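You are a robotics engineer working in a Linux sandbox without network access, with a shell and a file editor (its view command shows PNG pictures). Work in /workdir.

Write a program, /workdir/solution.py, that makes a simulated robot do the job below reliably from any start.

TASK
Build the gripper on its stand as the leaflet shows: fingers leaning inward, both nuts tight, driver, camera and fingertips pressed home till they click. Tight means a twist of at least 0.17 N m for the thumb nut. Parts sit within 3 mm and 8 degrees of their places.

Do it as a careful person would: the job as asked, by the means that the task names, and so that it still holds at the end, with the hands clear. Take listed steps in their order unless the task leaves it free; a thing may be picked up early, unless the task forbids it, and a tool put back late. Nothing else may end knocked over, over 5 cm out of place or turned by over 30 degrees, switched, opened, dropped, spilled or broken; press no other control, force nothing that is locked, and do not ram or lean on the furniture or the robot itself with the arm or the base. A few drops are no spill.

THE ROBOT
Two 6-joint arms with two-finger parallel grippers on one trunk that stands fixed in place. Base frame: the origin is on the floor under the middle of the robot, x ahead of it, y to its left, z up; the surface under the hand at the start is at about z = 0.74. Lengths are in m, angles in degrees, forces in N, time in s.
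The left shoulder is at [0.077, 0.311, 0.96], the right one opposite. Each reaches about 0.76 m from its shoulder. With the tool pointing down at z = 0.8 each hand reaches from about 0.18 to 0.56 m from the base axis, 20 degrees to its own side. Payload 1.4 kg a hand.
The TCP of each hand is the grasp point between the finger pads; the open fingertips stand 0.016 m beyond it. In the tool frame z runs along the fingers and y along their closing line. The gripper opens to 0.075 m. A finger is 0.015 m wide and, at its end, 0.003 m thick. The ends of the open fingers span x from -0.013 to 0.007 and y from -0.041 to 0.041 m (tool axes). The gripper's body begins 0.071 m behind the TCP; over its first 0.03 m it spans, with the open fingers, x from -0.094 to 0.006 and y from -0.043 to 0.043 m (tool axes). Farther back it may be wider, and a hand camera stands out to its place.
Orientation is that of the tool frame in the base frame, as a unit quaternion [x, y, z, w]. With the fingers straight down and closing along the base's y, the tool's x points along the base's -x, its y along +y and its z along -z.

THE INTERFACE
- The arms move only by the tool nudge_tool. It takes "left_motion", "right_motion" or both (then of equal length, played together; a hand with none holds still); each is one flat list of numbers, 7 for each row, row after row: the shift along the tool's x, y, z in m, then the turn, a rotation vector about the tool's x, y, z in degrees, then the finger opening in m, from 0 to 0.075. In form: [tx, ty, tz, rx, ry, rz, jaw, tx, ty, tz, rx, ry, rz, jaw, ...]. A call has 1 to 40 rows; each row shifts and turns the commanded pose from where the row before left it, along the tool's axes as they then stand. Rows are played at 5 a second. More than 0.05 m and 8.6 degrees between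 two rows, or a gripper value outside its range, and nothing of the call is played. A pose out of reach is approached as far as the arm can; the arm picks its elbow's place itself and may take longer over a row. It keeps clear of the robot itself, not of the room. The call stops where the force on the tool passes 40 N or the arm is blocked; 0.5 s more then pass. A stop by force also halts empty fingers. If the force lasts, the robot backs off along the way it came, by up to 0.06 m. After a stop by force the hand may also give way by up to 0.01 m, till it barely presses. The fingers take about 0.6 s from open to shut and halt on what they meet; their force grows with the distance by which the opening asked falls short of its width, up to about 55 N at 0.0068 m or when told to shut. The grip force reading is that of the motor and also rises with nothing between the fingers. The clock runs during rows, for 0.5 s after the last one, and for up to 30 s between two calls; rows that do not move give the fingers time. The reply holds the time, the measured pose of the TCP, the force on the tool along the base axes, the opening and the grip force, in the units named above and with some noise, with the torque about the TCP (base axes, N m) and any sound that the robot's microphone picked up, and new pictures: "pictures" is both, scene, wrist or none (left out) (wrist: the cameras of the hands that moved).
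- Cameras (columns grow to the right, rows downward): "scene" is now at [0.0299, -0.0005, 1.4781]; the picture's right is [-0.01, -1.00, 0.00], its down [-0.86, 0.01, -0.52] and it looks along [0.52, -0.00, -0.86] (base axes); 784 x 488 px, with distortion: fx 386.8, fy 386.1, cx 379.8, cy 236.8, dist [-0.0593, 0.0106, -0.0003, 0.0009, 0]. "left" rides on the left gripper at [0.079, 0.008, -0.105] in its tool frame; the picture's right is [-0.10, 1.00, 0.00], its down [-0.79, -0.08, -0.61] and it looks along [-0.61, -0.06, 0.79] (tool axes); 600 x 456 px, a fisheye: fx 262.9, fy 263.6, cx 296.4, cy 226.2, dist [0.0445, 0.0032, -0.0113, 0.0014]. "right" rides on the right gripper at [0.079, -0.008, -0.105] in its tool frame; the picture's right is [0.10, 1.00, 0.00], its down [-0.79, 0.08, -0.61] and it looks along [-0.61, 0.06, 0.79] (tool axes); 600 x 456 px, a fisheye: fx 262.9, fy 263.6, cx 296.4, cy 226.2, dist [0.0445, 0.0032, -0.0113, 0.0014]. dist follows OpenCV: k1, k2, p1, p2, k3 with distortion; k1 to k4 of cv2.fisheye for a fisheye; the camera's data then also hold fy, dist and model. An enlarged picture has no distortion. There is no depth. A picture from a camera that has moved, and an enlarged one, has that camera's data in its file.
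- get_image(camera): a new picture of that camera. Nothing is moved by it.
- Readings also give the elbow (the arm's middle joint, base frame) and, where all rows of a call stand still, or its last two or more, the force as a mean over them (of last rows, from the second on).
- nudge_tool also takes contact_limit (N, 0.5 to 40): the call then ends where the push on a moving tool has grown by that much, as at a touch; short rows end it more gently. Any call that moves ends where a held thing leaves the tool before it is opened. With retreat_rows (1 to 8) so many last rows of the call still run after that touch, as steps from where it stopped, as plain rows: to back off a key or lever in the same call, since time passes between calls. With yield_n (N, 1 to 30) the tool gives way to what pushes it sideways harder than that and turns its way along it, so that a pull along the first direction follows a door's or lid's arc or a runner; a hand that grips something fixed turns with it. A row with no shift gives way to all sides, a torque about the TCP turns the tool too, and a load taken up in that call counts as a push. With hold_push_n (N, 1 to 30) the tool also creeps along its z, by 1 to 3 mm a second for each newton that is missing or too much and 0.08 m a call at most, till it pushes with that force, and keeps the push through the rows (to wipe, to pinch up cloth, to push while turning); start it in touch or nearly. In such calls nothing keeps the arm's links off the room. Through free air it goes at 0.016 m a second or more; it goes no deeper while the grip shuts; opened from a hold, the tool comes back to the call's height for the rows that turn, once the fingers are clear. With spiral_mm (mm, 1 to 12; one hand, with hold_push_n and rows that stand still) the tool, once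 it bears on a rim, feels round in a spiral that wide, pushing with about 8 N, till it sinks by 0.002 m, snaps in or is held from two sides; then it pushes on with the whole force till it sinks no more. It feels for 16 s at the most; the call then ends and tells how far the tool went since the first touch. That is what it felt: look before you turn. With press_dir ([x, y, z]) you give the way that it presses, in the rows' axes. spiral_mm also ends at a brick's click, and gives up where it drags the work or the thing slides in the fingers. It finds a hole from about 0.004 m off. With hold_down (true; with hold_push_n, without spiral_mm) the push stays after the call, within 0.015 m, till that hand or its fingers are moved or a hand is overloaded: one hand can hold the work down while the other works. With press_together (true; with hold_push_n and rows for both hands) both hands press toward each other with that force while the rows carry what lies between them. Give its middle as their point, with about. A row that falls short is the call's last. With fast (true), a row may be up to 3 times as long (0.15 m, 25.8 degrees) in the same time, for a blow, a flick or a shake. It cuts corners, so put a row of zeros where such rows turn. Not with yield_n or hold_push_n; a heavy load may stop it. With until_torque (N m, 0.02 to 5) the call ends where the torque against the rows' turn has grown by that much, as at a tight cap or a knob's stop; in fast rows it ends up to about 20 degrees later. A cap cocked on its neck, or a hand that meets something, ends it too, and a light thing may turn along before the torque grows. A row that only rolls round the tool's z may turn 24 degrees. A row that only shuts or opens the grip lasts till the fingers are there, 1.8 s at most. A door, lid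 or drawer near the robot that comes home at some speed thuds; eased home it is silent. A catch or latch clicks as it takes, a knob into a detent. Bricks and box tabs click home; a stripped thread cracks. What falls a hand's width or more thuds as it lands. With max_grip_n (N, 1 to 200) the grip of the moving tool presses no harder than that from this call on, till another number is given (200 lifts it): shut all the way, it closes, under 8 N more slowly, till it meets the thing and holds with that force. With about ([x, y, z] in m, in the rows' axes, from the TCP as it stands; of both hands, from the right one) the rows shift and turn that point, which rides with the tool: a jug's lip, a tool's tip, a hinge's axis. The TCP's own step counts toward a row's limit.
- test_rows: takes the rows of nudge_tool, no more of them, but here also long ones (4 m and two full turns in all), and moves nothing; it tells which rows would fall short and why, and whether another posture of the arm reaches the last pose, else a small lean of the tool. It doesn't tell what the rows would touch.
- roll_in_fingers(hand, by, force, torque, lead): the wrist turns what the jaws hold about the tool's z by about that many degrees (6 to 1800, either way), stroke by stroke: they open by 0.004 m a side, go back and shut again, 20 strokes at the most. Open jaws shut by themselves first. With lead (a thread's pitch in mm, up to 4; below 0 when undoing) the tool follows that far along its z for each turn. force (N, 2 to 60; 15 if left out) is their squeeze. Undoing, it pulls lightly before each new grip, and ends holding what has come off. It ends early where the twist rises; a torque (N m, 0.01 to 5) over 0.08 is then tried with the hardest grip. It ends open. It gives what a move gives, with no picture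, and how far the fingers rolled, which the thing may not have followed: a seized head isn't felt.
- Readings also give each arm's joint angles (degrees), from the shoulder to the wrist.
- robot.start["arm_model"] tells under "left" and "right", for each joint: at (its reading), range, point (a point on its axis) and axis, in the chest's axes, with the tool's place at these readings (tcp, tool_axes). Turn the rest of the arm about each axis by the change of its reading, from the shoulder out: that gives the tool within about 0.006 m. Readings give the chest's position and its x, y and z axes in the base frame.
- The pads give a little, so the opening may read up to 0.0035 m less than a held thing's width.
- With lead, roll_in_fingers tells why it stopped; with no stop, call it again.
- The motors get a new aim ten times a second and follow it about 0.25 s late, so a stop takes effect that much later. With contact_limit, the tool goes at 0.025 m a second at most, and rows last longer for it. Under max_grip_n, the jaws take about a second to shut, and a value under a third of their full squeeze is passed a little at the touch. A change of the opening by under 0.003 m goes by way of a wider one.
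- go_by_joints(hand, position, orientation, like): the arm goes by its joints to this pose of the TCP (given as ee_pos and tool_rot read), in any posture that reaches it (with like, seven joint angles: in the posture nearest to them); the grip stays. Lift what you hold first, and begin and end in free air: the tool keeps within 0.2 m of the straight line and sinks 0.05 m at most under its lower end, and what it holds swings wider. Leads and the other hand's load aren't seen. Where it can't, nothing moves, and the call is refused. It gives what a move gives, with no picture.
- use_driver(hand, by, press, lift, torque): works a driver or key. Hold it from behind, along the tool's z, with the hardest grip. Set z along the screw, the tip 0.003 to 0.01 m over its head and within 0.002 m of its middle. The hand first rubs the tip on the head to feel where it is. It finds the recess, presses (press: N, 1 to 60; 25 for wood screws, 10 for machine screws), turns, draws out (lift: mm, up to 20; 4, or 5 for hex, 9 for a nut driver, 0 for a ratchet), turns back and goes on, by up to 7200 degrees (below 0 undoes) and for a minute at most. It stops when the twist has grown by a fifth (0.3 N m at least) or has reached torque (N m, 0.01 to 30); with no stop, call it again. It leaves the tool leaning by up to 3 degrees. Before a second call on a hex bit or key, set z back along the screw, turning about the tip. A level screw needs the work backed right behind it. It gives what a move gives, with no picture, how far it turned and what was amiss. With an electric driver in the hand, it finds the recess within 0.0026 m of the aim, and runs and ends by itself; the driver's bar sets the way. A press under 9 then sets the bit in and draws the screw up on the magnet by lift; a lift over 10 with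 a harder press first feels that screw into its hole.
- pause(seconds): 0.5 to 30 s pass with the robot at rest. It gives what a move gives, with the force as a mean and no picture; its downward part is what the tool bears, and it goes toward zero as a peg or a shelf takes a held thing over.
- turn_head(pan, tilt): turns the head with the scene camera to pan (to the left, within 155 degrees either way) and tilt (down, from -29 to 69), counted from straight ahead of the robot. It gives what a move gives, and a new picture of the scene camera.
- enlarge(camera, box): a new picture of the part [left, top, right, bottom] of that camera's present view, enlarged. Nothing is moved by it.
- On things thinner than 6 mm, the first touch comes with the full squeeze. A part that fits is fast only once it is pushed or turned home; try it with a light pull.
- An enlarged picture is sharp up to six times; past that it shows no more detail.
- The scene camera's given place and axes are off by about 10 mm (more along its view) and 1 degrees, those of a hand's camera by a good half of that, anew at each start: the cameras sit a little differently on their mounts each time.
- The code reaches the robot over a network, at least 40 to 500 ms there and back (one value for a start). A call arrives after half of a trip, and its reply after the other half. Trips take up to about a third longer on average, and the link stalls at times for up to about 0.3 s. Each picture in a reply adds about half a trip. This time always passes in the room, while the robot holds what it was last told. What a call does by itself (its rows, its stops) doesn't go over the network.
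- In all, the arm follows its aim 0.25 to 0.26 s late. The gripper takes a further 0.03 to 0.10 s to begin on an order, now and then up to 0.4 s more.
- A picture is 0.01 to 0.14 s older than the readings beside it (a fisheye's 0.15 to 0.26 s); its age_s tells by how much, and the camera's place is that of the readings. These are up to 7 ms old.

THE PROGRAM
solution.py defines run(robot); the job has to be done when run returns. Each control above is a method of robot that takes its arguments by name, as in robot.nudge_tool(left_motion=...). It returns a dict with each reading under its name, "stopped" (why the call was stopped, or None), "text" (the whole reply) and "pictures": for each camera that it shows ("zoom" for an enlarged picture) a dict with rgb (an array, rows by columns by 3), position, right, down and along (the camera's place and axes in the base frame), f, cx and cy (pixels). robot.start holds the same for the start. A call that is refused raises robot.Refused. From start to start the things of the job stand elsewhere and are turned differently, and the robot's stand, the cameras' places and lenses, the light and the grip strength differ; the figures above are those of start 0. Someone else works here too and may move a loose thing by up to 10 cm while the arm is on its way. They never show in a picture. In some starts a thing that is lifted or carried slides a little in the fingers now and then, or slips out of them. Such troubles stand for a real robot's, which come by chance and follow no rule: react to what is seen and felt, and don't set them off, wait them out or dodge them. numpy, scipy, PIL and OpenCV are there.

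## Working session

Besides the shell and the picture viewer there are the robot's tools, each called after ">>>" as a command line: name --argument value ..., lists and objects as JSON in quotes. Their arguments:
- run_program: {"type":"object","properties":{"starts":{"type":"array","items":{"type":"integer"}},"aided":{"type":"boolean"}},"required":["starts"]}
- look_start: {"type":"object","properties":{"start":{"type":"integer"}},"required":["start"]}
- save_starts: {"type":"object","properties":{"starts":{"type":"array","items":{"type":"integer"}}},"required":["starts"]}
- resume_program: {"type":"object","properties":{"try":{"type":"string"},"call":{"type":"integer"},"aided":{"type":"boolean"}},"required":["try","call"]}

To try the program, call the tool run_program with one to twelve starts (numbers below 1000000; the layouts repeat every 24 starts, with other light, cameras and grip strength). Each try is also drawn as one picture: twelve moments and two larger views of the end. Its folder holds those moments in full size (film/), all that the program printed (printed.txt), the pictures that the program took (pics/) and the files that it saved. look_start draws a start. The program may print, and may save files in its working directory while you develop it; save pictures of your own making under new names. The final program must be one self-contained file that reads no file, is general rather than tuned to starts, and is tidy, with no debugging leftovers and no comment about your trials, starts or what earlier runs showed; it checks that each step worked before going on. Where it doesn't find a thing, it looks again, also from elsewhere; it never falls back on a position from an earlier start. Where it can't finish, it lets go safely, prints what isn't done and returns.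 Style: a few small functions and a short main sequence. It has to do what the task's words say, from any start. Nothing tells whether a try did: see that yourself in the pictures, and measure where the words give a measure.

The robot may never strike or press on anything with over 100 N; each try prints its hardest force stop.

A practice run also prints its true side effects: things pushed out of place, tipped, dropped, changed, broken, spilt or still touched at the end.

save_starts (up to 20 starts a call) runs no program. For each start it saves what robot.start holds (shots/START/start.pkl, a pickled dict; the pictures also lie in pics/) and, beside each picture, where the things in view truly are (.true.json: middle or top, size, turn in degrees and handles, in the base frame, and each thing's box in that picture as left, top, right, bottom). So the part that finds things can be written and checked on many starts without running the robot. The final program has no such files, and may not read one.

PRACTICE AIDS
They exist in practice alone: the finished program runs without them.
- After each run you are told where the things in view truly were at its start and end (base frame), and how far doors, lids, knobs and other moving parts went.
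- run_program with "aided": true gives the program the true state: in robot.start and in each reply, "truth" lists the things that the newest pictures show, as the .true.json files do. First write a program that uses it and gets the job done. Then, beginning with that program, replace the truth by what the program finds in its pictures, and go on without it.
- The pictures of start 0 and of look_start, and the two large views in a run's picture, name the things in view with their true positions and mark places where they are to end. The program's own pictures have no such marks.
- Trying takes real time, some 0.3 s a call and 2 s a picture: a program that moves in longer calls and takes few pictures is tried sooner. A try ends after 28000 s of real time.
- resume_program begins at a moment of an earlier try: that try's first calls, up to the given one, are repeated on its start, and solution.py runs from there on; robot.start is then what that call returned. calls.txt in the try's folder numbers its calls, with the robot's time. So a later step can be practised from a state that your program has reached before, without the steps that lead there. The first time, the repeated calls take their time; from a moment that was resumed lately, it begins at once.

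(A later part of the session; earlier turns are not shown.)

```bash
cd /workdir && cat src/b_body.py src/d_view.py
```

```text
# ---------------------------------------------------------------- solid shapes

MM = 0.001
SKIN = 0.15 * MM


class Solid:
    """A convex piece of a body, or with hole=True a piece cut out of it. Corners are in mm."""

    def __init__(self, corners, bevel=0.0, hole=False, drawn=True):
        self.corners = np.asarray(corners, float) * MM
        self.bevel, self.hole, self.drawn = bevel * MM, hole, drawn
        hull = ConvexHull(self.corners)
        self.planes = np.unique(hull.equations.round(7), axis=0)
        edges = {}
        for face, (triangle, neighbours) in enumerate(zip(hull.simplices, hull.neighbors)):
            for corner, other in zip(triangle, neighbours):
                normals = hull.equations[[face, other], :3]
                if normals[0] @ normals[1] < 0.9995:
                    edges[tuple(sorted(set(triangle) - {corner}))] = normals
        self.edges = [(*self.corners[list(ends)], *edges[ends]) for ends in sorted(edges)]
        self.middle = (self.corners.min(0) + self.corners.max(0)) / 2
        self.radius = np.linalg.norm(self.corners - self.middle, axis=1).max() + SKIN

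    def depth(self, points):
        """How far the points lie outside (positive) or inside (negative)."""
        return (points @ self.planes[:, :3].T + self.planes[:, 3]).max(-1)

    def crossing(self, points, rays):
        """The distances at which rays from the points enter and leave."""
        height = points @ self.planes[:, :3].T + self.planes[:, 3] + (-SKIN if self.hole else SKIN)
        slope = rays @ self.planes[:, :3].T + 1e-12
        at = -height / slope
        return np.where(slope < 0, at, -np.inf).max(1), np.where(slope > 0, at, np.inf).min(1)


def square(x0, x1, y0, y1, z):
    return [(x, y, z) for x in (x0, x1) for y in (y0, y1)]


def box(x, y, length, width, z0, z1, taper=0.0, **style):
    a, b = length / 2, width / 2
    return Solid(square(x - a, x + a, y - b, y + b, z0)
                 + square(x - a + taper, x + a - taper, y - b + taper, y + b - taper, z1), **style)


def rod(x, y, radius, z0, z1, taper=0.0, **style):
    angles = np.linspace(0, 2 * np.pi, 32 if radius > 9.3 else 16, endpoint=False)
    return Solid([(x + r * np.cos(a), y + r * np.sin(a), z)
                  for r, z in ((radius, z0), (radius - taper, z1)) for a in angles], **style)


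class Body:
    """A rigid thing made of solids, with points along the edges that a picture can show."""

    def __init__(self, solids, step=1.3):
        self.filled = [s for s in solids if not s.hole]
        self.holes = [s for s in solids if s.hole]
        self.corners = np.vstack([s.corners for s in self.filled])
        self.middle = (self.corners.min(0) + self.corners.max(0)) / 2
        self.radius = np.linalg.norm(self.corners - self.middle, axis=1).max()
        rows = []
        for solid in (s for s in solids if s.drawn):
            for a, b, first, second in solid.edges:
                count = max(1, int(norm(b - a) / (step * MM) + 0.437))
                for share in (np.arange(count) + 0.5) / count:
                    rows.append([*(a + share * (b - a)), *unit(b - a), *first, *second, solid.bevel, solid.hole])
        rows = np.array(rows).reshape(-1, 14)
        smooth = (rows[:, 6:9] * rows[:, 9:12]).sum(1) > 0.9
        keep = self.true_edges(rows[:, :3], rows[:, 3:6], rows[:, 6:9], smooth) & ~(smooth & (rows[:, 13] > 0))
        self.points, self.along, self.first, self.second = np.split(rows[keep, :12], 4, axis=1)
        self.bevel, self.smooth = rows[keep, 12:13], smooth[keep]
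        probes = np.vstack([np.linspace(a, b, 2 + int(norm(b - a) / (0.08 * self.radius)))
                            for solid in self.filled for a, b, _, _ in solid.edges])
        self.probes = probes[np.unique(probes // (2.5 * MM), axis=0, return_index=True)[1]]

    def depth(self, points):
        depth = np.min([s.depth(points) for s in self.filled], axis=0)
        for hole in self.holes:
            depth = np.maximum(depth, -hole.depth(points))
        return depth

    def gap(self, points, enough):
        """The least distance of the points from this body, or enough if it is more."""
        for solid in self.filled:
            near = points[((points - solid.middle) ** 2).sum(1) < (solid.radius + max(enough, 0)) ** 2]
            if len(near):
                enough = min(enough, solid.depth(near).min())
        return enough

    def true_edges(self, points, along, normal, smooth):
        """Leaves out the seams between solids, where the surface runs on flat."""
        angles = (np.arange(24)[:, None, None] + 0.5) * np.pi / 12
        ring = points + 0.05 * MM * (np.cos(angles) * normal + np.sin(angles) * np.cross(along, normal))
        inside = (self.depth(ring) < 0).sum(0)
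        return (inside > 0) & (inside < 23) & (smooth | (inside != 12))

    def hides(self, points, eye):
        """Which of the points this body hides from the eye, all in its own frame."""
        rays = unit(eye - points)
        length = np.linalg.norm(eye - points, axis=1)
        hidden = np.zeros(len(points), bool)
        near = np.flatnonzero(np.linalg.norm(np.cross(self.middle - points, rays), axis=1) < self.radius)
        for solid in self.filled if len(near) else ():
            to_middle = solid.middle - points[near]
            miss = (to_middle ** 2).sum(1) - (to_middle * rays[near]).sum(1) ** 2
            some = near[(miss < solid.radius ** 2) & ~hidden[near]]
            enter, leave = solid.crossing(points[some], rays[some])
            enter, leave = np.maximum(enter, 0), np.minimum(leave, length[some])
            some, enter, leave = some[enter < leave], enter[enter < leave], leave[enter < leave]
            for opens, shuts in 2 * [hole.crossing(points[some], rays[some]) for hole in self.holes]:
                enter = np.where((opens <= enter) & (enter < shuts), shuts, enter)
            hidden[some[enter < leave]] = True
        return hidden

    def edges_from(self, eye):
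        """The edge points that face the eye: their numbers, and their places on the rounded edges."""
        sight = unit(eye - self.points)
        a, b = (self.first * sight).sum(1, keepdims=True), (self.second * sight).sum(1, keepdims=True)
        outline = a * b < 0
        numbers = np.flatnonzero(outline[:, 0] | ~self.smooth)
        both = self.first + self.second
        outward = unit(np.where(outline, abs(b) * self.first + abs(a) * self.second, both))
        inward = both / np.maximum(1 + (self.first * self.second).sum(1, keepdims=True), 0.3)
        return numbers, (self.points + self.bevel * (outward - inward))[numbers]


# ---------------------------------------------------------------- pictures and fitting shapes to them

class View:
    """One picture with its lens."""

    def __init__(self, picture):
        self.rgb = np.asarray(picture["rgb"])
        self.height, self.width = self.rgb.shape[:2]
        self.model, self.dist = picture.get("model"), picture.get("dist")
        self.focal = np.array([picture["f"], picture.get("fy", picture["f"])])
        self.centre = np.array([picture["cx"], picture["cy"]]) - 0.5
        axes = np.array([picture["right"], picture["down"], picture["along"]]).T
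        self.told = pose(picture["position"], Rotation.from_matrix(axes).as_matrix())
        self.tone = cv2.GaussianBlur(100 * np.log(self.rgb.astype(np.float32) + 40), (0, 0), 0.7)
        self.grains = {}

    def project(self, points):
        """Pixels of points given in the camera's frame."""
        points = np.asarray(points, float)
        if self.model == "fisheye":
            off = np.maximum(np.hypot(points[..., :1], points[..., 1:2]), 1e-9)
            angle = np.arctan2(off, points[..., 2:])
            bent = 1 + sum(k * np.minimum(angle, 1.4) ** (2 * i + 2) for i, k in enumerate(self.dist))
            return points[..., :2] / off * angle * bent * self.focal + self.centre
        at = points[..., :2] / np.maximum(points[..., 2:], 1e-3)
        if self.model == "radial":
            k1, k2, p1, p2, k3 = self.dist
            x, y = at[..., :1], at[..., 1:]
            r2 = np.minimum(x * x + y * y, 2.5)
            at = at * (1 + k1 * r2 + k2 * r2 ** 2 + k3 * r2 ** 3) + np.concatenate(
                [2 * p1 * x * y + p2 * (r2 + 2 * x * x), p1 * (r2 + 2 * y * y) + 2 * p2 * x * y], -1)
        return at * self.focal + self.centre

    def shows(self, pixels, border=4):
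        inside = (pixels > border).all(-1) & (pixels < np.array([self.width, self.height]) - 1 - border).all(-1)
        if self.model == "fisheye":
            inside &= np.linalg.norm(pixels - self.centre, axis=-1) < 1.13 * self.focal[0] - border
        return inside

    def cover(self, scene):
        """A mask of the pixels that the bodies of a scene cover."""
        mask = np.zeros((self.height, self.width), np.uint8)
        for body, frame, _ in scene:
            for solid in body.filled:
                corners = apply(frame, solid.corners)
                if corners[:, 2].min() > 0.005:
                    cv2.fillConvexPoly(mask, cv2.convexHull((8 * self.project(corners)).astype(np.int32)), 1, shift=3)
        return mask

    def grain(self, shrink):
        """The direction and sureness of the edge at each pixel of the shrunk picture."""
        if shrink not in self.grains:
            small = cv2.resize(self.tone, None, fx=1 / shrink, fy=1 / shrink, interpolation=cv2.INTER_AREA)
            dx, dy = (cv2.Sobel(small, cv2.CV_32F, *order) / 8 for order in ((1, 0), (0, 1)))
            xx, yy, xy = (dx * dx).sum(2), (dy * dy).sum(2), (dx * dy).sum(2)
            size = np.sqrt(xx + yy) + 1e-6
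            self.grains[shrink] = np.dstack([xx - yy, 2 * xy]) / (size * (size + 6))[..., None]
        return self.grains[shrink]


def sample(image, pixels):
    at = np.ascontiguousarray(pixels, np.float32).reshape(len(pixels), -1, 2)
    out = cv2.remap(image, at, None, cv2.INTER_LINEAR, borderMode=cv2.BORDER_REPLICATE)
    return out.reshape(pixels.shape[:-1] + image.shape[2:])


class Trace:
    """The edges that one view should show. A scene is a list of (body, pose in the camera, traced)."""

    def __init__(self, view, scene):
        self.view, self.pieces = view, []
        for index, (body, frame, traced) in enumerate(scene):
            if not traced:
                continue
            numbers, points = body.edges_from(inv(frame)[:3, 3])
            sharp = apply(frame, body.points[numbers])
            pixels = view.project(sharp)
            stride = view.project(sharp + body.along[numbers] @ frame[:3, :3].T * MM) - pixels
            cell = np.column_stack([pixels // 2.5, np.arctan2(*stride.T) % np.pi // 0.8])
            scale = view.focal[0] * MM / np.linalg.norm(sharp, axis=1)
            seen = np.flatnonzero(view.shows(pixels) & (sharp[:, 2] > 0.01)
                                  & (np.linalg.norm(stride, axis=1) > 0.2 * scale))
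            for other, there, _ in scene:
                seen = seen[~other.hides(apply(inv(there), sharp[seen]), inv(there)[:3, 3])]
            seen = seen[np.unique(cell[seen], axis=0, return_index=True)[1]]
            self.pieces.append((index, numbers[seen], points[seen], body.along[numbers[seen]]))
        self.owner = np.concatenate([np.full(len(p[1]), p[0]) for p in self.pieces])

    def points(self, scene, slide=0.0):
        return np.vstack([apply(scene[index][1], points + slide * along) for index, _, points, along in self.pieces])

    def pixels(self, scene, slide=0.0):
        return self.view.project(self.points(scene, slide))

    def aim(self, scene):
        self.origin = self.pixels(scene)
        self.tangent = unit(self.pixels(scene, 0.1 * MM) - self.origin)
        self.normal = self.tangent[:, ::-1] * (1, -1)

    def search(self, scene, reach):
        """Lists the strongest steps in tone across each edge, within reach (pixels)."""
        self.aim(scene)
        stride = max(0.5, reach / 14)
        across = np.arange(-reach - 1.5, reach + 1.6, stride)
        spots = (self.origin[:, None, None] + across[:, None, None] * self.normal[:, None, None]
                 + np.array([-1.5, 0, 1.5])[:, None] * self.tangent[:, None, None])
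        profile = sample(self.view.tone, spots).mean(2)
        step = np.linalg.norm(profile[:, 2:] - profile[:, :-2], axis=2) / (2 * stride)
        before, here, after = step[:, :-2], step[:, 1:-1], step[:, 2:]
        strength = np.where((here > before) & (here >= after) & (here > 1.6), here, 0)
        place = across[2:-2] + stride * (after - before) / np.maximum(2 * (2 * here - before - after), 1e-6)
        best = np.argsort(-strength, axis=1)[:, :4]
        self.strength = np.take_along_axis(strength, best, 1)
        self.place = np.where(self.strength > 0, np.take_along_axis(place, best, 1), 1e3)

    def moved(self, scene):
        return ((self.pixels(scene) - self.origin) * self.normal).sum(1)

    def match(self, scene, spread):
        """For each edge point: how far off its likeliest step lies, and the trust in that step."""
        off = self.place - self.moved(scene)[:, None]
        trust = self.strength / (self.strength + 4) * np.exp(-0.5 * np.minimum(off / spread, 30) ** 2)
        best = trust.argmax(1)[:, None]
        return np.take_along_axis(off, best, 1)[:, 0], np.take_along_axis(trust, best, 1)[:, 0]

    def agreement(self, pixels, some, shrink):
        """How well the picture's edges run like some of ours, for each of many sets of their pixels."""
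        nx, ny = self.normal[some].T
        found = sample(self.view.grain(shrink), (pixels + 0.5) / shrink - 0.5)
        return np.einsum("nsk,nk->s", found, np.column_stack([nx * nx - ny * ny, 2 * nx * ny])) / len(nx)

    def scores(self, scene, shifts):
        """The agreement for each of these shifts of the camera."""
        self.aim(scene)
        some = slice(None, None, max(1, len(self.origin) // 100))
        return self.agreement(self.view.project(self.points(scene)[some, None] - shifts), some, 2)

    def best_shift(self, scene, reach):
        """The shift in the picture, within reach (pixels), at which the edges fit best, and how well."""
        self.aim(scene)
        shrink = max(1, round(reach / 13))
        some = slice(None, None, max(1, len(self.origin) // 250))
        span = shrink * np.arange(-int(reach / shrink), int(reach / shrink) + 1)
        shifts = np.stack(np.meshgrid(span, span), -1).reshape(-1, 2)
        score = self.agreement(self.origin[some, None] + shifts, some, shrink)
        return shifts[score.argmax()], float(score.max())


class Fit:
    """Finds the numbers x for which the scenes of layout(x), one for each view, fit the pictures.

    doubt is how far each number may be from zero; reach is how far off (pixels) the edges may lie at first,
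    after a search by plain shifts of up to sweep pixels."""

    def __init__(self, views, layout, doubt, reach=6.0, sweep=0.0, start=None):
        self.views, self.layout, self.doubt = views, layout, np.asarray(doubt, float)
        self.x = np.zeros(len(doubt)) if start is None else np.array(start, float)
        self.quality, self.support, self.spread = 0.0, -np.inf, np.diag(self.doubt ** 2)
        if not self.retrace():
            return
        if sweep:
            shifts = [t.best_shift(s, sweep)[0] for t, s in zip(self.traces, layout(self.x))]
            for _ in range(2):
                self.improve([(t.normal @ by - t.moved(s), np.full(len(t.normal), 2 / len(t.normal)))
                              for t, s, by in zip(self.traces, layout(self.x), shifts)], max(1.0, sweep / 16))
            if not self.retrace():
                return
        while reach > 2.5:
            self.settle(reach, 2)
            reach *= 0.6
        if self.retrace():
            self.settle(2.5, 3)
            self.settle(1.8, 4)
            agree = np.concatenate([abs(t.match(s, 0.8)[0]) < 0.8 for t, s in zip(self.traces, layout(self.x))])
            self.quality, self.support = agree.sum() / max(len(agree), 40), (agree - 0.45).sum()

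    def retrace(self):
        self.traces = [Trace(view, scene) for view, scene in zip(self.views, self.layout(self.x))]
        return all(len(trace.owner) >= 8 for trace in self.traces)

    def settle(self, reach, rounds):
        for trace, scene in zip(self.traces, self.layout(self.x)):
            trace.search(scene, reach)
        for _ in range(rounds):
            self.improve([t.match(s, reach / 2.5) for t, s in zip(self.traces, self.layout(self.x))], reach / 1.5)

    def improve(self, matches, noise):
        def moved(x):
            return np.concatenate([t.moved(s) for t, s in zip(self.traces, self.layout(x))])

        here = moved(self.x)
        slopes = np.column_stack([(moved(self.x + 1e-3 * step) - here) * 1e3 for step in np.diag(self.doubt)])
        off, trust = (np.concatenate(column) for column in zip(*matches))
        weighted = slopes.T * trust / noise ** 2
        spread = np.linalg.inv(weighted @ slopes + np.eye(len(self.x)))
        self.x = self.x + self.doubt * (spread @ (weighted @ off - self.x / self.doubt))
        self.spread = spread * np.outer(self.doubt, self.doubt)


def nudged(frame, x, about=(0, 0, 0)):
    """The frame shifted by x[:3] and turned by x[3:6] about a point, all in its own axes."""
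    return frame @ pose(np.add(about, x[:3]), rot(x[3:6])) @ pose(np.negative(about))


def fit_part(view, body, place, hiding, doubt, sweep=0.0, start=None):
    """Fits one body, whose pose in the camera is place(x), looking up to sweep (mm) aside. That pose is the fit's frame.

    Two more numbers take up a turn of the pinion's teeth, and errors in size, which would else be taken for distance."""
    middle = apply(place(np.zeros(len(doubt))), body.middle)
    scale = view.focal[0] * MM / norm(middle)

    def fitted(spin):
        def frame(x):
            return place(x) @ flat(0, 0, 0, spin * (1 + x[-2]))

        fit = Fit([view], lambda x: [[(body, shifted(frame(x), middle * x[-1]), True)] + hiding],
                  [*doubt, 0.5, 0.15 * MM / body.radius], max(4, (0.8 + sweep / 12) * scale), sweep * scale,
                  start and (*start, 0, 0))
        fit.frame = frame(fit.x)
        return fit

    plain = fitted(0)
    if body is BODY["pinion"] and plain.quality < 0.7:
        return better(plain, best_of(map(fitted, (7, -7, 15, -15))))
    return plain


def better(first, second):
    """The first fit, unless the second is clearly better."""
    return second if second.quality > first.quality + 0.05 and second.support > first.support + 6 else first


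def best_of(fits):
    return max(fits, key=lambda fit: fit.quality)
```

```bash
cd /workdir && cat src/a_geo.py src/c_models.py src/e_find.py
```

```text
"""Builds the rack-and-pinion gripper on its stand, in the order of the leaflet."""
import re

import cv2
import numpy as np
from scipy.spatial import ConvexHull
from scipy.spatial.transform import Rotation

# ---------------------------------------------------------------- poses

TABLE_Z = 0.74
HANDS = ("left", "right")
EX, EY, EZ = np.eye(3)


def rot(vector):
    """Rotation matrix of a rotation vector in radians."""
    return cv2.Rodrigues(np.asarray(vector, float))[0]


def rotvec(matrix):
    return Rotation.from_matrix(matrix[:3, :3]).as_rotvec()


def pose(position=(0, 0, 0), matrix=np.eye(3)):
    out = np.eye(4)
    out[:3, :3], out[:3, 3] = matrix, position
    return out


def flat(x, y, z, yaw=0.0):
    """An upright pose, its yaw in degrees."""
    return pose((x, y, z), rot(EZ * np.radians(yaw)))


def inv(frame):
    return pose(-frame[:3, :3].T @ frame[:3, 3], frame[:3, :3].T)


def apply(frame, points):
    return np.asarray(points, float) @ frame[:3, :3].T + frame[:3, 3]


def shifted(frame, by):
    return pose(frame[:3, 3] + by, frame[:3, :3])


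def yaw_of(frame):
    return np.degrees(np.arctan2(frame[1, 0] - frame[0, 1], frame[0, 0] + frame[1, 1]))


def tilt_of(frame):
    return np.degrees(np.arccos(np.clip(frame[2, 2], -1, 1)))


def wrap(angle, period=360.0):
    return (angle + period / 2) % period - period / 2


def norm(vector):
    return float(np.linalg.norm(vector))


def unit(vector):
    return vector / np.maximum(np.linalg.norm(vector, axis=-1, keepdims=True), 1e-12)


def apart(a, b):
    """Distance (m) and angle (degrees) between two poses."""
    return norm(a[:3, 3] - b[:3, 3]), np.degrees(norm(rotvec(inv(a) @ b)))


def between(a, b, share):
    return pose(a[:3, 3] + share * (b[:3, 3] - a[:3, 3]), a[:3, :3] @ rot(share * rotvec(inv(a) @ b)))


# ---------------------------------------------------------------- arm kinematics

ARM_BASE = {"left": np.array([0.06, 0.3, 0.96]), "right": np.array([0.06, -0.3, 0.96])}
SHOULDER, UPPER_ARM, FOREARM, WRIST = 0.02, 0.264, (0.245, 0.06), 0.074
TOOL_IN_WRIST = pose((0.1663, 0, -0.044), np.array([[0, 0, 1], [0, 1, 0], [-1, 0, 0.0]]))
JOINT_LOW = np.radians([-148, -88, -76, -88, -88, -118])
JOINT_HIGH = np.radians([148, 118, 70, 88, 88, 118])
# The elbow's room counts for less: nearly straight it is unsteady, and folded up it makes friction read as a great force.
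LOW_WEIGHT, HIGH_WEIGHT = (1, 1, 0.21, 1, 1, 1), (1, 1, 0.5, 1, 1, 1)


def joints_of(reply, hand):
    """The six joint angles in radians, signed alike for both arms."""
    a = np.radians(reply[hand + "_joint angles"])
    side = 1 if hand == "right" else -1
    return np.array([side * a[0], a[1], a[3] - np.pi / 2, a[4], side * (np.pi / 2 - a[5]), side * a[6]])


def within_limits(q):
    return np.clip(q, JOINT_LOW + np.radians((0, 0, 7, 0, 0, 0)), JOINT_HIGH)


def links(hand, q):
    """The frames of the six links and of the tool."""
    steps = (((0, 0, 0), EZ), ((SHOULDER, 0, 0), EY), ((0, 0, UPPER_ARM), EY),
             ((FOREARM[0], 0, FOREARM[1]), EY), ((WRIST, 0, 0), EZ), ((0, 0, 0), EX))
    frames = [pose(ARM_BASE[hand])]
    for (offset, axis), angle in zip(steps, q):
        frames.append(frames[-1] @ pose(offset, rot(axis * angle)))
    return frames[1:] + [frames[-1] @ TOOL_IN_WRIST]


def solve_joints(hand, tools, offsets=0.0):
    """Joint readings for tool poses (..., 4, 4), and the least room left to any limit in degrees."""
    wrist = np.asarray(tools) @ inv(TOOL_IN_WRIST)
    at = wrist[..., :3, 3] - ARM_BASE[hand]
    q1 = np.arctan2(at[..., 1], at[..., 0])
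    c, s = np.cos(q1)[..., None], np.sin(q1)[..., None]
    out, side = c * wrist[..., 0, :3] + s * wrist[..., 1, :3], c * wrist[..., 1, :3] - s * wrist[..., 0, :3]
    pitch = np.arctan2(-wrist[..., 2, 0], out[..., 0])
    q5 = np.arcsin(np.clip(side[..., 0], -1, 1))
    q6 = np.arctan2(-side[..., 2], side[..., 1])
    r = np.hypot(at[..., 0], at[..., 1]) - SHOULDER - WRIST * np.cos(pitch)
    z = at[..., 2] + WRIST * np.sin(pitch)
    forearm = np.hypot(*FOREARM)
    cosine = (r * r + z * z - UPPER_ARM ** 2 - forearm ** 2) / (2 * UPPER_ARM * forearm)
    bend = np.arccos(np.clip(cosine, -1, 1))
    q2 = np.arctan2(r, z) - np.arctan2(forearm * np.sin(bend), UPPER_ARM + forearm * np.cos(bend))
    q3 = bend - np.arctan2(*FOREARM)
    q = np.stack([q1, q2, q3, pitch - q2 - q3, q5, q6], -1) - offsets
    room = np.degrees(np.minimum((q - JOINT_LOW) * LOW_WEIGHT, (JOINT_HIGH - q) * HIGH_WEIGHT).min(-1))
    return q, np.where(cosine > 1, np.minimum(room, 100 * (1 - cosine)), room)
# ---------------------------------------------------------------- the kit (mm, from the middle of each underside)

SIDES = (1, -1)


def socket(x, y, length, width, z0, z1):
    return [box(x, y, length + 5.9, width + 5.9, z0, z1), box(x, y, length, width, z0, z1 - 1, hole=True),
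            box(x, y, length, width, z1 - 1, z1, -0.95, hole=True)]


def pin(x, radius, z0, z1):
    return [rod(x, 0, radius, z0, z1 - 1), rod(x, 0, radius, z1 - 1, z1, 0.9)]


def stand_solids():
    solids = [box(0, -10, 190, 120, 0, 9.7, bevel=1.7), rod(0, 0, 40, 9.7, 18),
              box(0, 0, 150.3, 56.4, 18, 25.6, bevel=1.4), rod(0, 0, 20, 25.6, 38),
              rod(0, 0, 16.5, 25.6, 36.4, hole=True), rod(0, 0, 16.5, 36.4, 38, -1.45, hole=True),
              box(0, -46, 52, 29.6, 9.7, 44, bevel=1.4),
              *socket(-37, 0, 16.85, 40.7, 25.6, 34.9), *socket(0, -46, 44.8, 22.8, 44, 52.9)]
    for s in SIDES:
        solids += [box(s * 66.5, 0, 17.1, 30.2, 25.6, 70.1, bevel=1.4), *pin(s * 66, 2.9, 70.1, 105.9)]
        solids += [rod(s * 84, y, 3.9, 9.7, 11.1) for y in (-59, 39)]
    return solids


def pinion_solids():
    tooth = [(r, s * w, z) for r, w in ((7, 1.34), (9.92, 1.34), (11.8, 0.52)) for s in SIDES for z in (0, 7.4)]
    tooth += [(7, 0, 9.65), (10.6, 0, 9.65)]
    return [rod(0, 0, 7.7, 0, 9.6), *pin(0, 6.55, 9.6, 22), rod(0, 0, 3.24, 0, 22, hole=True),
            *(Solid(apply(flat(0, 0, 0, 18 + 36 * k), tooth)) for k in range(10))]


def slider_solids():
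    tooth = np.array([(s * w, y, z) for y, w in ((12.42, 2.22), (8.15, 0.68)) for s in SIDES for z in (2, 9.87)])
    return [box(0, 0, 18, 40.7, 0, 9.87, bevel=0.7), box(0, 0, 12, 16, 9.87, 33.5), box(0, 0, 12, 16, 33.5, 35, 1.5),
            box(-28, 16.385, 38, 7.93, 0, 9.87, bevel=0.7),
            *(Solid(tooth - EX * (13.06 + 2 * np.pi * k)) for k in range(6))]


def finger_solids():
    return [box(0, 0, 22, 26, 0, 20), Solid(square(-9, 9, -11, 11, 20) + square(-19, -5, -10, 10, 54)),
            box(-12, 0, 8, 14, 54, 66), box(-12, 0, 8, 14, 66, 67.5, 1)]


BODY = {kind: Body(solids) for kind, solids in {
    "stand": stand_solids(),
    "leaflet": [Solid(square(-212.5, 212.5, 0, 1, 1) + square(-212.5, 212.5, 147, 148, 266)),
                Solid(square(-205, 205, 3, 187, 0) + square(-205, 205, 146, 147, 260), drawn=False)],
    "driver": [box(0, 0, 16.1, 40, 0, 28, bevel=1.3), *(box(0, y, 13.8, 1.9, 28, 32.8) for y in range(-15, 16, 6))],
    "motor": [rod(0, 0, 16, 0, 25.9), rod(0, 0, 15.93, 25.9, 43.7), *pin(0, 5.95, 43.7, 48), *pin(0, 3, 48, 64)],
    "channel": [box(0, 0, 150, 55.7, 0, 15.6, bevel=0.66), box(0, 0, 112.3, 42.2, 5.1, 15.6, hole=True),
                *(rod(x, 0, r, 0, 15.6, hole=True) for x, r in ((-66, 3.55), (0, 6.6), (66, 3.55)))],
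    "pinion": pinion_solids(),
    "slider": slider_solids(),
    "cover": [box(0, 0, 150, 56, 0, 7.9), *(box(s * 36.5, 0, 30.9, 17.4, 0, 7.9, hole=True) for s in SIDES),
              *(rod(x, 0, r, 0, 7.9, hole=True) for x, r in ((-66, 3.4), (0, 7.2), (66, 3.4)))],
    "nut": [rod(0, 0, 7.1, 0, 4.3), rod(0, 0, 11.85, 4.3, 14, bevel=0.6), rod(0, 0, 3.2, 0, 14, hole=True)],
    "finger": finger_solids(),
    "fingertip": [box(0, 0, 15, 21, 0, 21.9), box(0, 0, 15, 21, 21.9, 25.9, 2.5)],
    "camera": [box(0, 0, 44, 22, 0, 25.9, bevel=1.65), *(rod(s * 12, 0, 6.5, 25.9, 28.7) for s in SIDES)],
}.items()}

KIT = {"channel": 1, "cover": 1, "slider": 2, "camera": 1, "fingertip": 2, "nut": 2, "pinion": 1,
       "finger": 2, "motor": 1, "driver": 1}
# The turn in degrees after which a part looks the same; 0 for a round part.
PERIOD = {"stand": 360, "leaflet": 360, "driver": 180, "motor": 0, "channel": 180, "pinion": 36, "slider": 360,
          "cover": 180, "nut": 0, "finger": 360, "fingertip": 180, "camera": 180}


def symmetries(kind):
    return [flat(0, 0, 0, yaw) for yaw in range(0, 360, PERIOD[kind] or 15)]


def jaw_body(side):
    """One finger of the robot, in the tool frame with the grip shut."""
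    cuts = [[(front, side * inner, z), (front, side * thick, z), (back, side * inner, z), (back, side * thin, z)]
            for z, front, back, inner, thick, thin in
            ((12.7, 5.5, -4.9, -0.1, 2.8, 2.8), (-14.3, 6.5, -27.6, 0.4, 7.0, 4.0),
             (-54.7, 8.5, -58.5, 1.8, 21.3, 14.8), (-67.8, 9.2, -75.0, 2.4, 21.0, 14.8))]
    plate = box(-47, side * 8.5, 94, 17, -68, -55.5, drawn=False)
    return Body([Solid(cuts[k] + cuts[k + 1], drawn=k < 2) for k in range(3)] + [plate], step=1.0)


JAWS = [jaw_body(side) for side in SIDES]
PALM = Body([box(-44, 0, 100, 96, -102, -70), rod(-44, 0, 34, -200, -102)], step=50)
LENS = Body([box(82, 0, 28, 42, -124, -94), box(40, 0, 90, 30, -128, -108)], step=50)
OUTERMOST = MM * np.array([(x, s * y, z) for x, y, z in ((96, 21, -94), (6, 48, -70), (-94, 45, -58)) for s in SIDES])
PLATFORM = Body([box(41, 0, 234, 820, 700, 895), rod(-40, 0, 30, 895, 1450)], step=500)


def hand_scene(tool, opening, traced=False):
    jaws = [(jaw, tool @ pose(EY * side * opening / 2), traced) for jaw, side in zip(JAWS, SIDES)]
    return jaws + [(PALM, tool, False)]




# ---------------------------------------------------------------- finding things on the mat

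DEG = np.radians(1)
CELL = 2.5 * MM
GROUND = np.dstack(np.broadcast_arrays(np.arange(-0.1, 1, CELL)[:, None], np.arange(-1, 1, CELL), TABLE_Z))

# Against the mat: lightness, red less green and blue less green (logarithms), and the patch's area in mm2.
LOOKS = {"stand": (-0.2, 0.23, 0.1, 23000), "channel": (0.16, 0.24, 0.11, 8400), "cover": (-0.6, 0.2, 0.1, 8000),
         "slider": (-0.38, -0.16, 0.43, 2000), "camera": (-0.44, 0.65, 0.04, 2000),
         "fingertip": (-0.22, 0.5, -0.31, 1000), "nut": (-0.3, 0.3, -0.37, 770), "pinion": (-0.55, 0.24, -0.36, 670),
         "finger": (0.17, 0.21, 0.07, 1460), "motor": (-0.2, 0.21, 0.03, 1050), "driver": (-0.65, -0.27, -0.16, 650)}


def cells_of(points):
    return ((points - GROUND[0, 0])[:, :2] / CELL).round().astype(np.int32)


class Thing:
    """A thing on the bench. A part is loose until it is built in, and doubtful while it may lie otherwise than it seems."""

    def __init__(self, kind, frame, doubtful=False, body=None):
        self.kind, self.body, self.frame, self.doubtful = kind, body or BODY[kind], frame, doubtful
        self.loose, self.stays_in_reach, self.seat = kind in KIT, False, None

    @property
    def middle(self):
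        return apply(self.frame, self.body.middle)

    @property
    def corners(self):
        return apply(self.frame, self.body.corners)

    @property
    def on_mat(self):
        return self.corners[:, 2].min() < TABLE_Z + 0.005

    @property
    def toppled(self):
        return self.on_mat and tilt_of(self.frame) > 20


def scene_of(things, camera, traced=True):
    back = inv(camera)
    return [(thing.body, back @ thing.frame, traced) for thing in things]


class TopView:
    """A picture laid flat on the table, as colours relative to the mat."""

    def __init__(self, view, camera):
        self.view, self.camera = view, camera
        points = apply(inv(camera), GROUND)
        self.pixels = view.project(points)
        seen = view.shows(self.pixels) & (points[..., 2] > 0)
        tone = cv2.GaussianBlur(np.log(sample(view.rgb, self.pixels).astype(np.float32) + 12), (0, 0), 0.6)
        hue = tone[..., ::2] - tone[..., 1:2]
        green = seen & (hue[..., 0] < -0.15) & (hue[..., 1] < 0.12) & (np.hypot(*GROUND.T[:2]).T < 0.7)
        self.mat = seen & (np.linalg.norm(hue - (np.median(hue[green], 0) if green.any() else 9), axis=2) < 0.1)
        weight = cv2.erode(self.mat.astype(np.uint8), np.ones((5, 5)))
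        tone -= cv2.blur(tone * weight[..., None], (51, 51)) / (cv2.blur(1.0 * weight, (51, 51))[..., None] + 1e-6)
        self.colour = np.dstack([tone.mean(2), tone[..., ::2] - tone[..., 1:2]])
        self.inside = np.zeros_like(weight)
        wide = cv2.findNonZero(cv2.morphologyEx(weight, cv2.MORPH_OPEN, np.ones((9, 9))))
        if wide is not None:
            cv2.fillConvexPoly(self.inside, cv2.convexHull(wide), 1)
        self.inside = seen & (self.inside > 0)

    def bins(self):
        """Blocks that take up all the room where a big yellow thing may stand."""
        yellow = (self.colour[..., 1] > 0.2) & (self.colour[..., 2] < -0.35) & self.view.shows(self.pixels)
        yellow = cv2.dilate(yellow.astype(np.uint8), np.ones((5, 5)))
        outlines = [cv2.approxPolyDP(cv2.convexHull(outline), 2, True)[:, 0]
                    for outline in cv2.findContours(yellow, cv2.RETR_EXTERNAL, cv2.CHAIN_APPROX_SIMPLE)[0]
                    if cv2.contourArea(outline) * CELL ** 2 > 0.015]
        return [Body([Solid([GROUND[row, column] / MM + EZ * up for column, row in outline for up in (0, 130)], drawn=False)])
                for outline in outlines]

    def spots(self, kind, known):
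        """Where the middle of such a part may be, the likeliest first, leaving out the known scene."""
        *colour, area = LOOKS[kind]
        way = unit(np.array(colour[1:]))
        along, across = self.colour[..., 1:] @ way, self.colour[..., 1:] @ (way[1], -way[0])
        taken = sample(cv2.dilate(self.view.cover(known), np.ones((3, 3))), self.pixels) > 0
        mask = (self.inside & ~taken & (along > 0.13) & (abs(across) < 0.05 + 0.35 * along)).astype(np.float32)
        size = 0.45 * np.sqrt(area) * MM / CELL
        near = cv2.GaussianBlur(mask, (0, 0), size)
        peak = near - cv2.GaussianBlur(near, (0, 0), 1.7 * size)
        tops = np.argwhere((peak > 0.1) & (peak == cv2.dilate(peak, np.ones((int(2 * size) * 2 + 1,) * 2))))
        mean = cv2.GaussianBlur(self.colour * mask[..., None], (0, 0), size)
        found, eye = [], self.camera[:3, 3]
        height = BODY[kind].middle[2] * (1.25 if kind == "motor" else 0.7)  # The motor's sides mirror the mat.
        for at in map(tuple, tops):
            odd = norm([*((mean[at] / near[at] - colour) / (0.2, 0.1, 0.08)), np.log(peak[at] / 0.35) / 0.25])
            found.append((odd, GROUND[at] + (eye - GROUND[at]) * height / (eye[2] - TABLE_Z)))
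        return [spot for odd, spot in sorted(found, key=lambda item: item[0]) if odd < 5.5]


def slid(frame, x):
    """The frame shifted by x[:3] and turned by x[3] about the vertical."""
    return pose(frame[:3, 3] + x[:3], rot(EZ * x[3]) @ frame[:3, :3])


def dragged(frame, to):
    """The frame shifted and turned toward another, but only as it can on a level ground."""
    return slid(frame, (*(to - frame)[:2, 3], 0, rotvec(to @ inv(frame))[2]))


def resting(body, turn=np.eye(3)):
    """The pose of a body that is turned so, with its middle over the origin and its lowest corner on the ground."""
    return pose(-np.r_[(turn @ body.middle)[:2], (body.corners @ turn[2]).min()], turn)


def toppled_rests(kind):
    """The poses other than upright in which a part is likely to come to rest."""
    body, ups = BODY[kind], [EZ]
    cloud = np.random.default_rng(0).uniform(body.corners.min(0), body.corners.max(0), (20000, 3))
    weight, planes = cloud[body.depth(cloud) < 0].mean(0), ConvexHull(body.corners).equations
    heights = -planes @ (*weight, 1)
    for down, height in zip(planes[:, :3], heights):
        steady = (planes @ (*(weight + height * down), 1)).max() < 0.01 * MM and height < 2.6 * heights.min()
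        if steady and all(apply(turn, up) @ down > -0.94 for up in ups for turn in symmetries(kind)):
            ups.append(-down)
    return [resting(body, rot(unit(np.cross(up, EZ) + 1e-6 * EX) * np.arccos(max(up[2], -1)))) for up in ups[1:]]


def recognise(view, camera, kind, spot, known, rest=None, yaws=None):
    """The best fit of such a part, lying near the spot, to the picture. Its pose is the fit's frame."""
    body, back = BODY[kind], inv(camera)
    sweep = view.focal[0] / norm(spot - camera[:3, 3]) * (0.006 + 0.3 * body.radius)
    hiding = [(other, frame, False) for other, frame, _ in known]

    def promise(frame):
        scene = [(body, back @ frame, True)]
        trace = Trace(view, scene)
        return trace.best_shift(scene, sweep)[1] if len(trace.owner) > 20 else -1

    def fitted(frame):
        fit = Fit([view], lambda x: [[(body, back @ slid(frame, x), True)] + hiding],
                  [0.02, 0.02, 0.001, 0.2], max(5, sweep / 4), sweep)
        sight = frame[:3, 3] - camera[:3, 3]
        fit.frame = shifted(slid(frame, fit.x), -sight * fit.x[2] / sight[2])
        return fit

    frames = [flat(*spot[:2], TABLE_Z, yaw) @ (resting(body) if rest is None else rest)
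              for yaw in yaws or range(0, PERIOD[kind] or 1, 4 if kind in ("channel", "cover") else 10)]
    return best_of(map(fitted, sorted(frames, key=promise)[-4:]))


def recognise_fallen(view, camera, kind, spot, known):
    """Like recognise, for a part that may have toppled. The cover is the same either way up."""
    fits = [recognise(view, camera, kind, spot, known, rest, range(first, first + 90, 10))
            for rest in toppled_rests(kind) if kind != "cover" for first in range(0, 360, 90)]
    return max([recognise(view, camera, kind, spot, known)] + fits, key=lambda fit: fit.support)


def level(camera, frame):
    """The camera's pose, changed as little as it takes to make a thing that it saw stand flat on the table."""
    axis = np.cross(frame[:3, 2], EZ)
    turned = pose(camera[:3, 3], rot(axis) @ camera[:3, :3])
    return shifted(turned, EZ * (TABLE_Z - (turned @ inv(camera) @ frame)[2, 3]))
```

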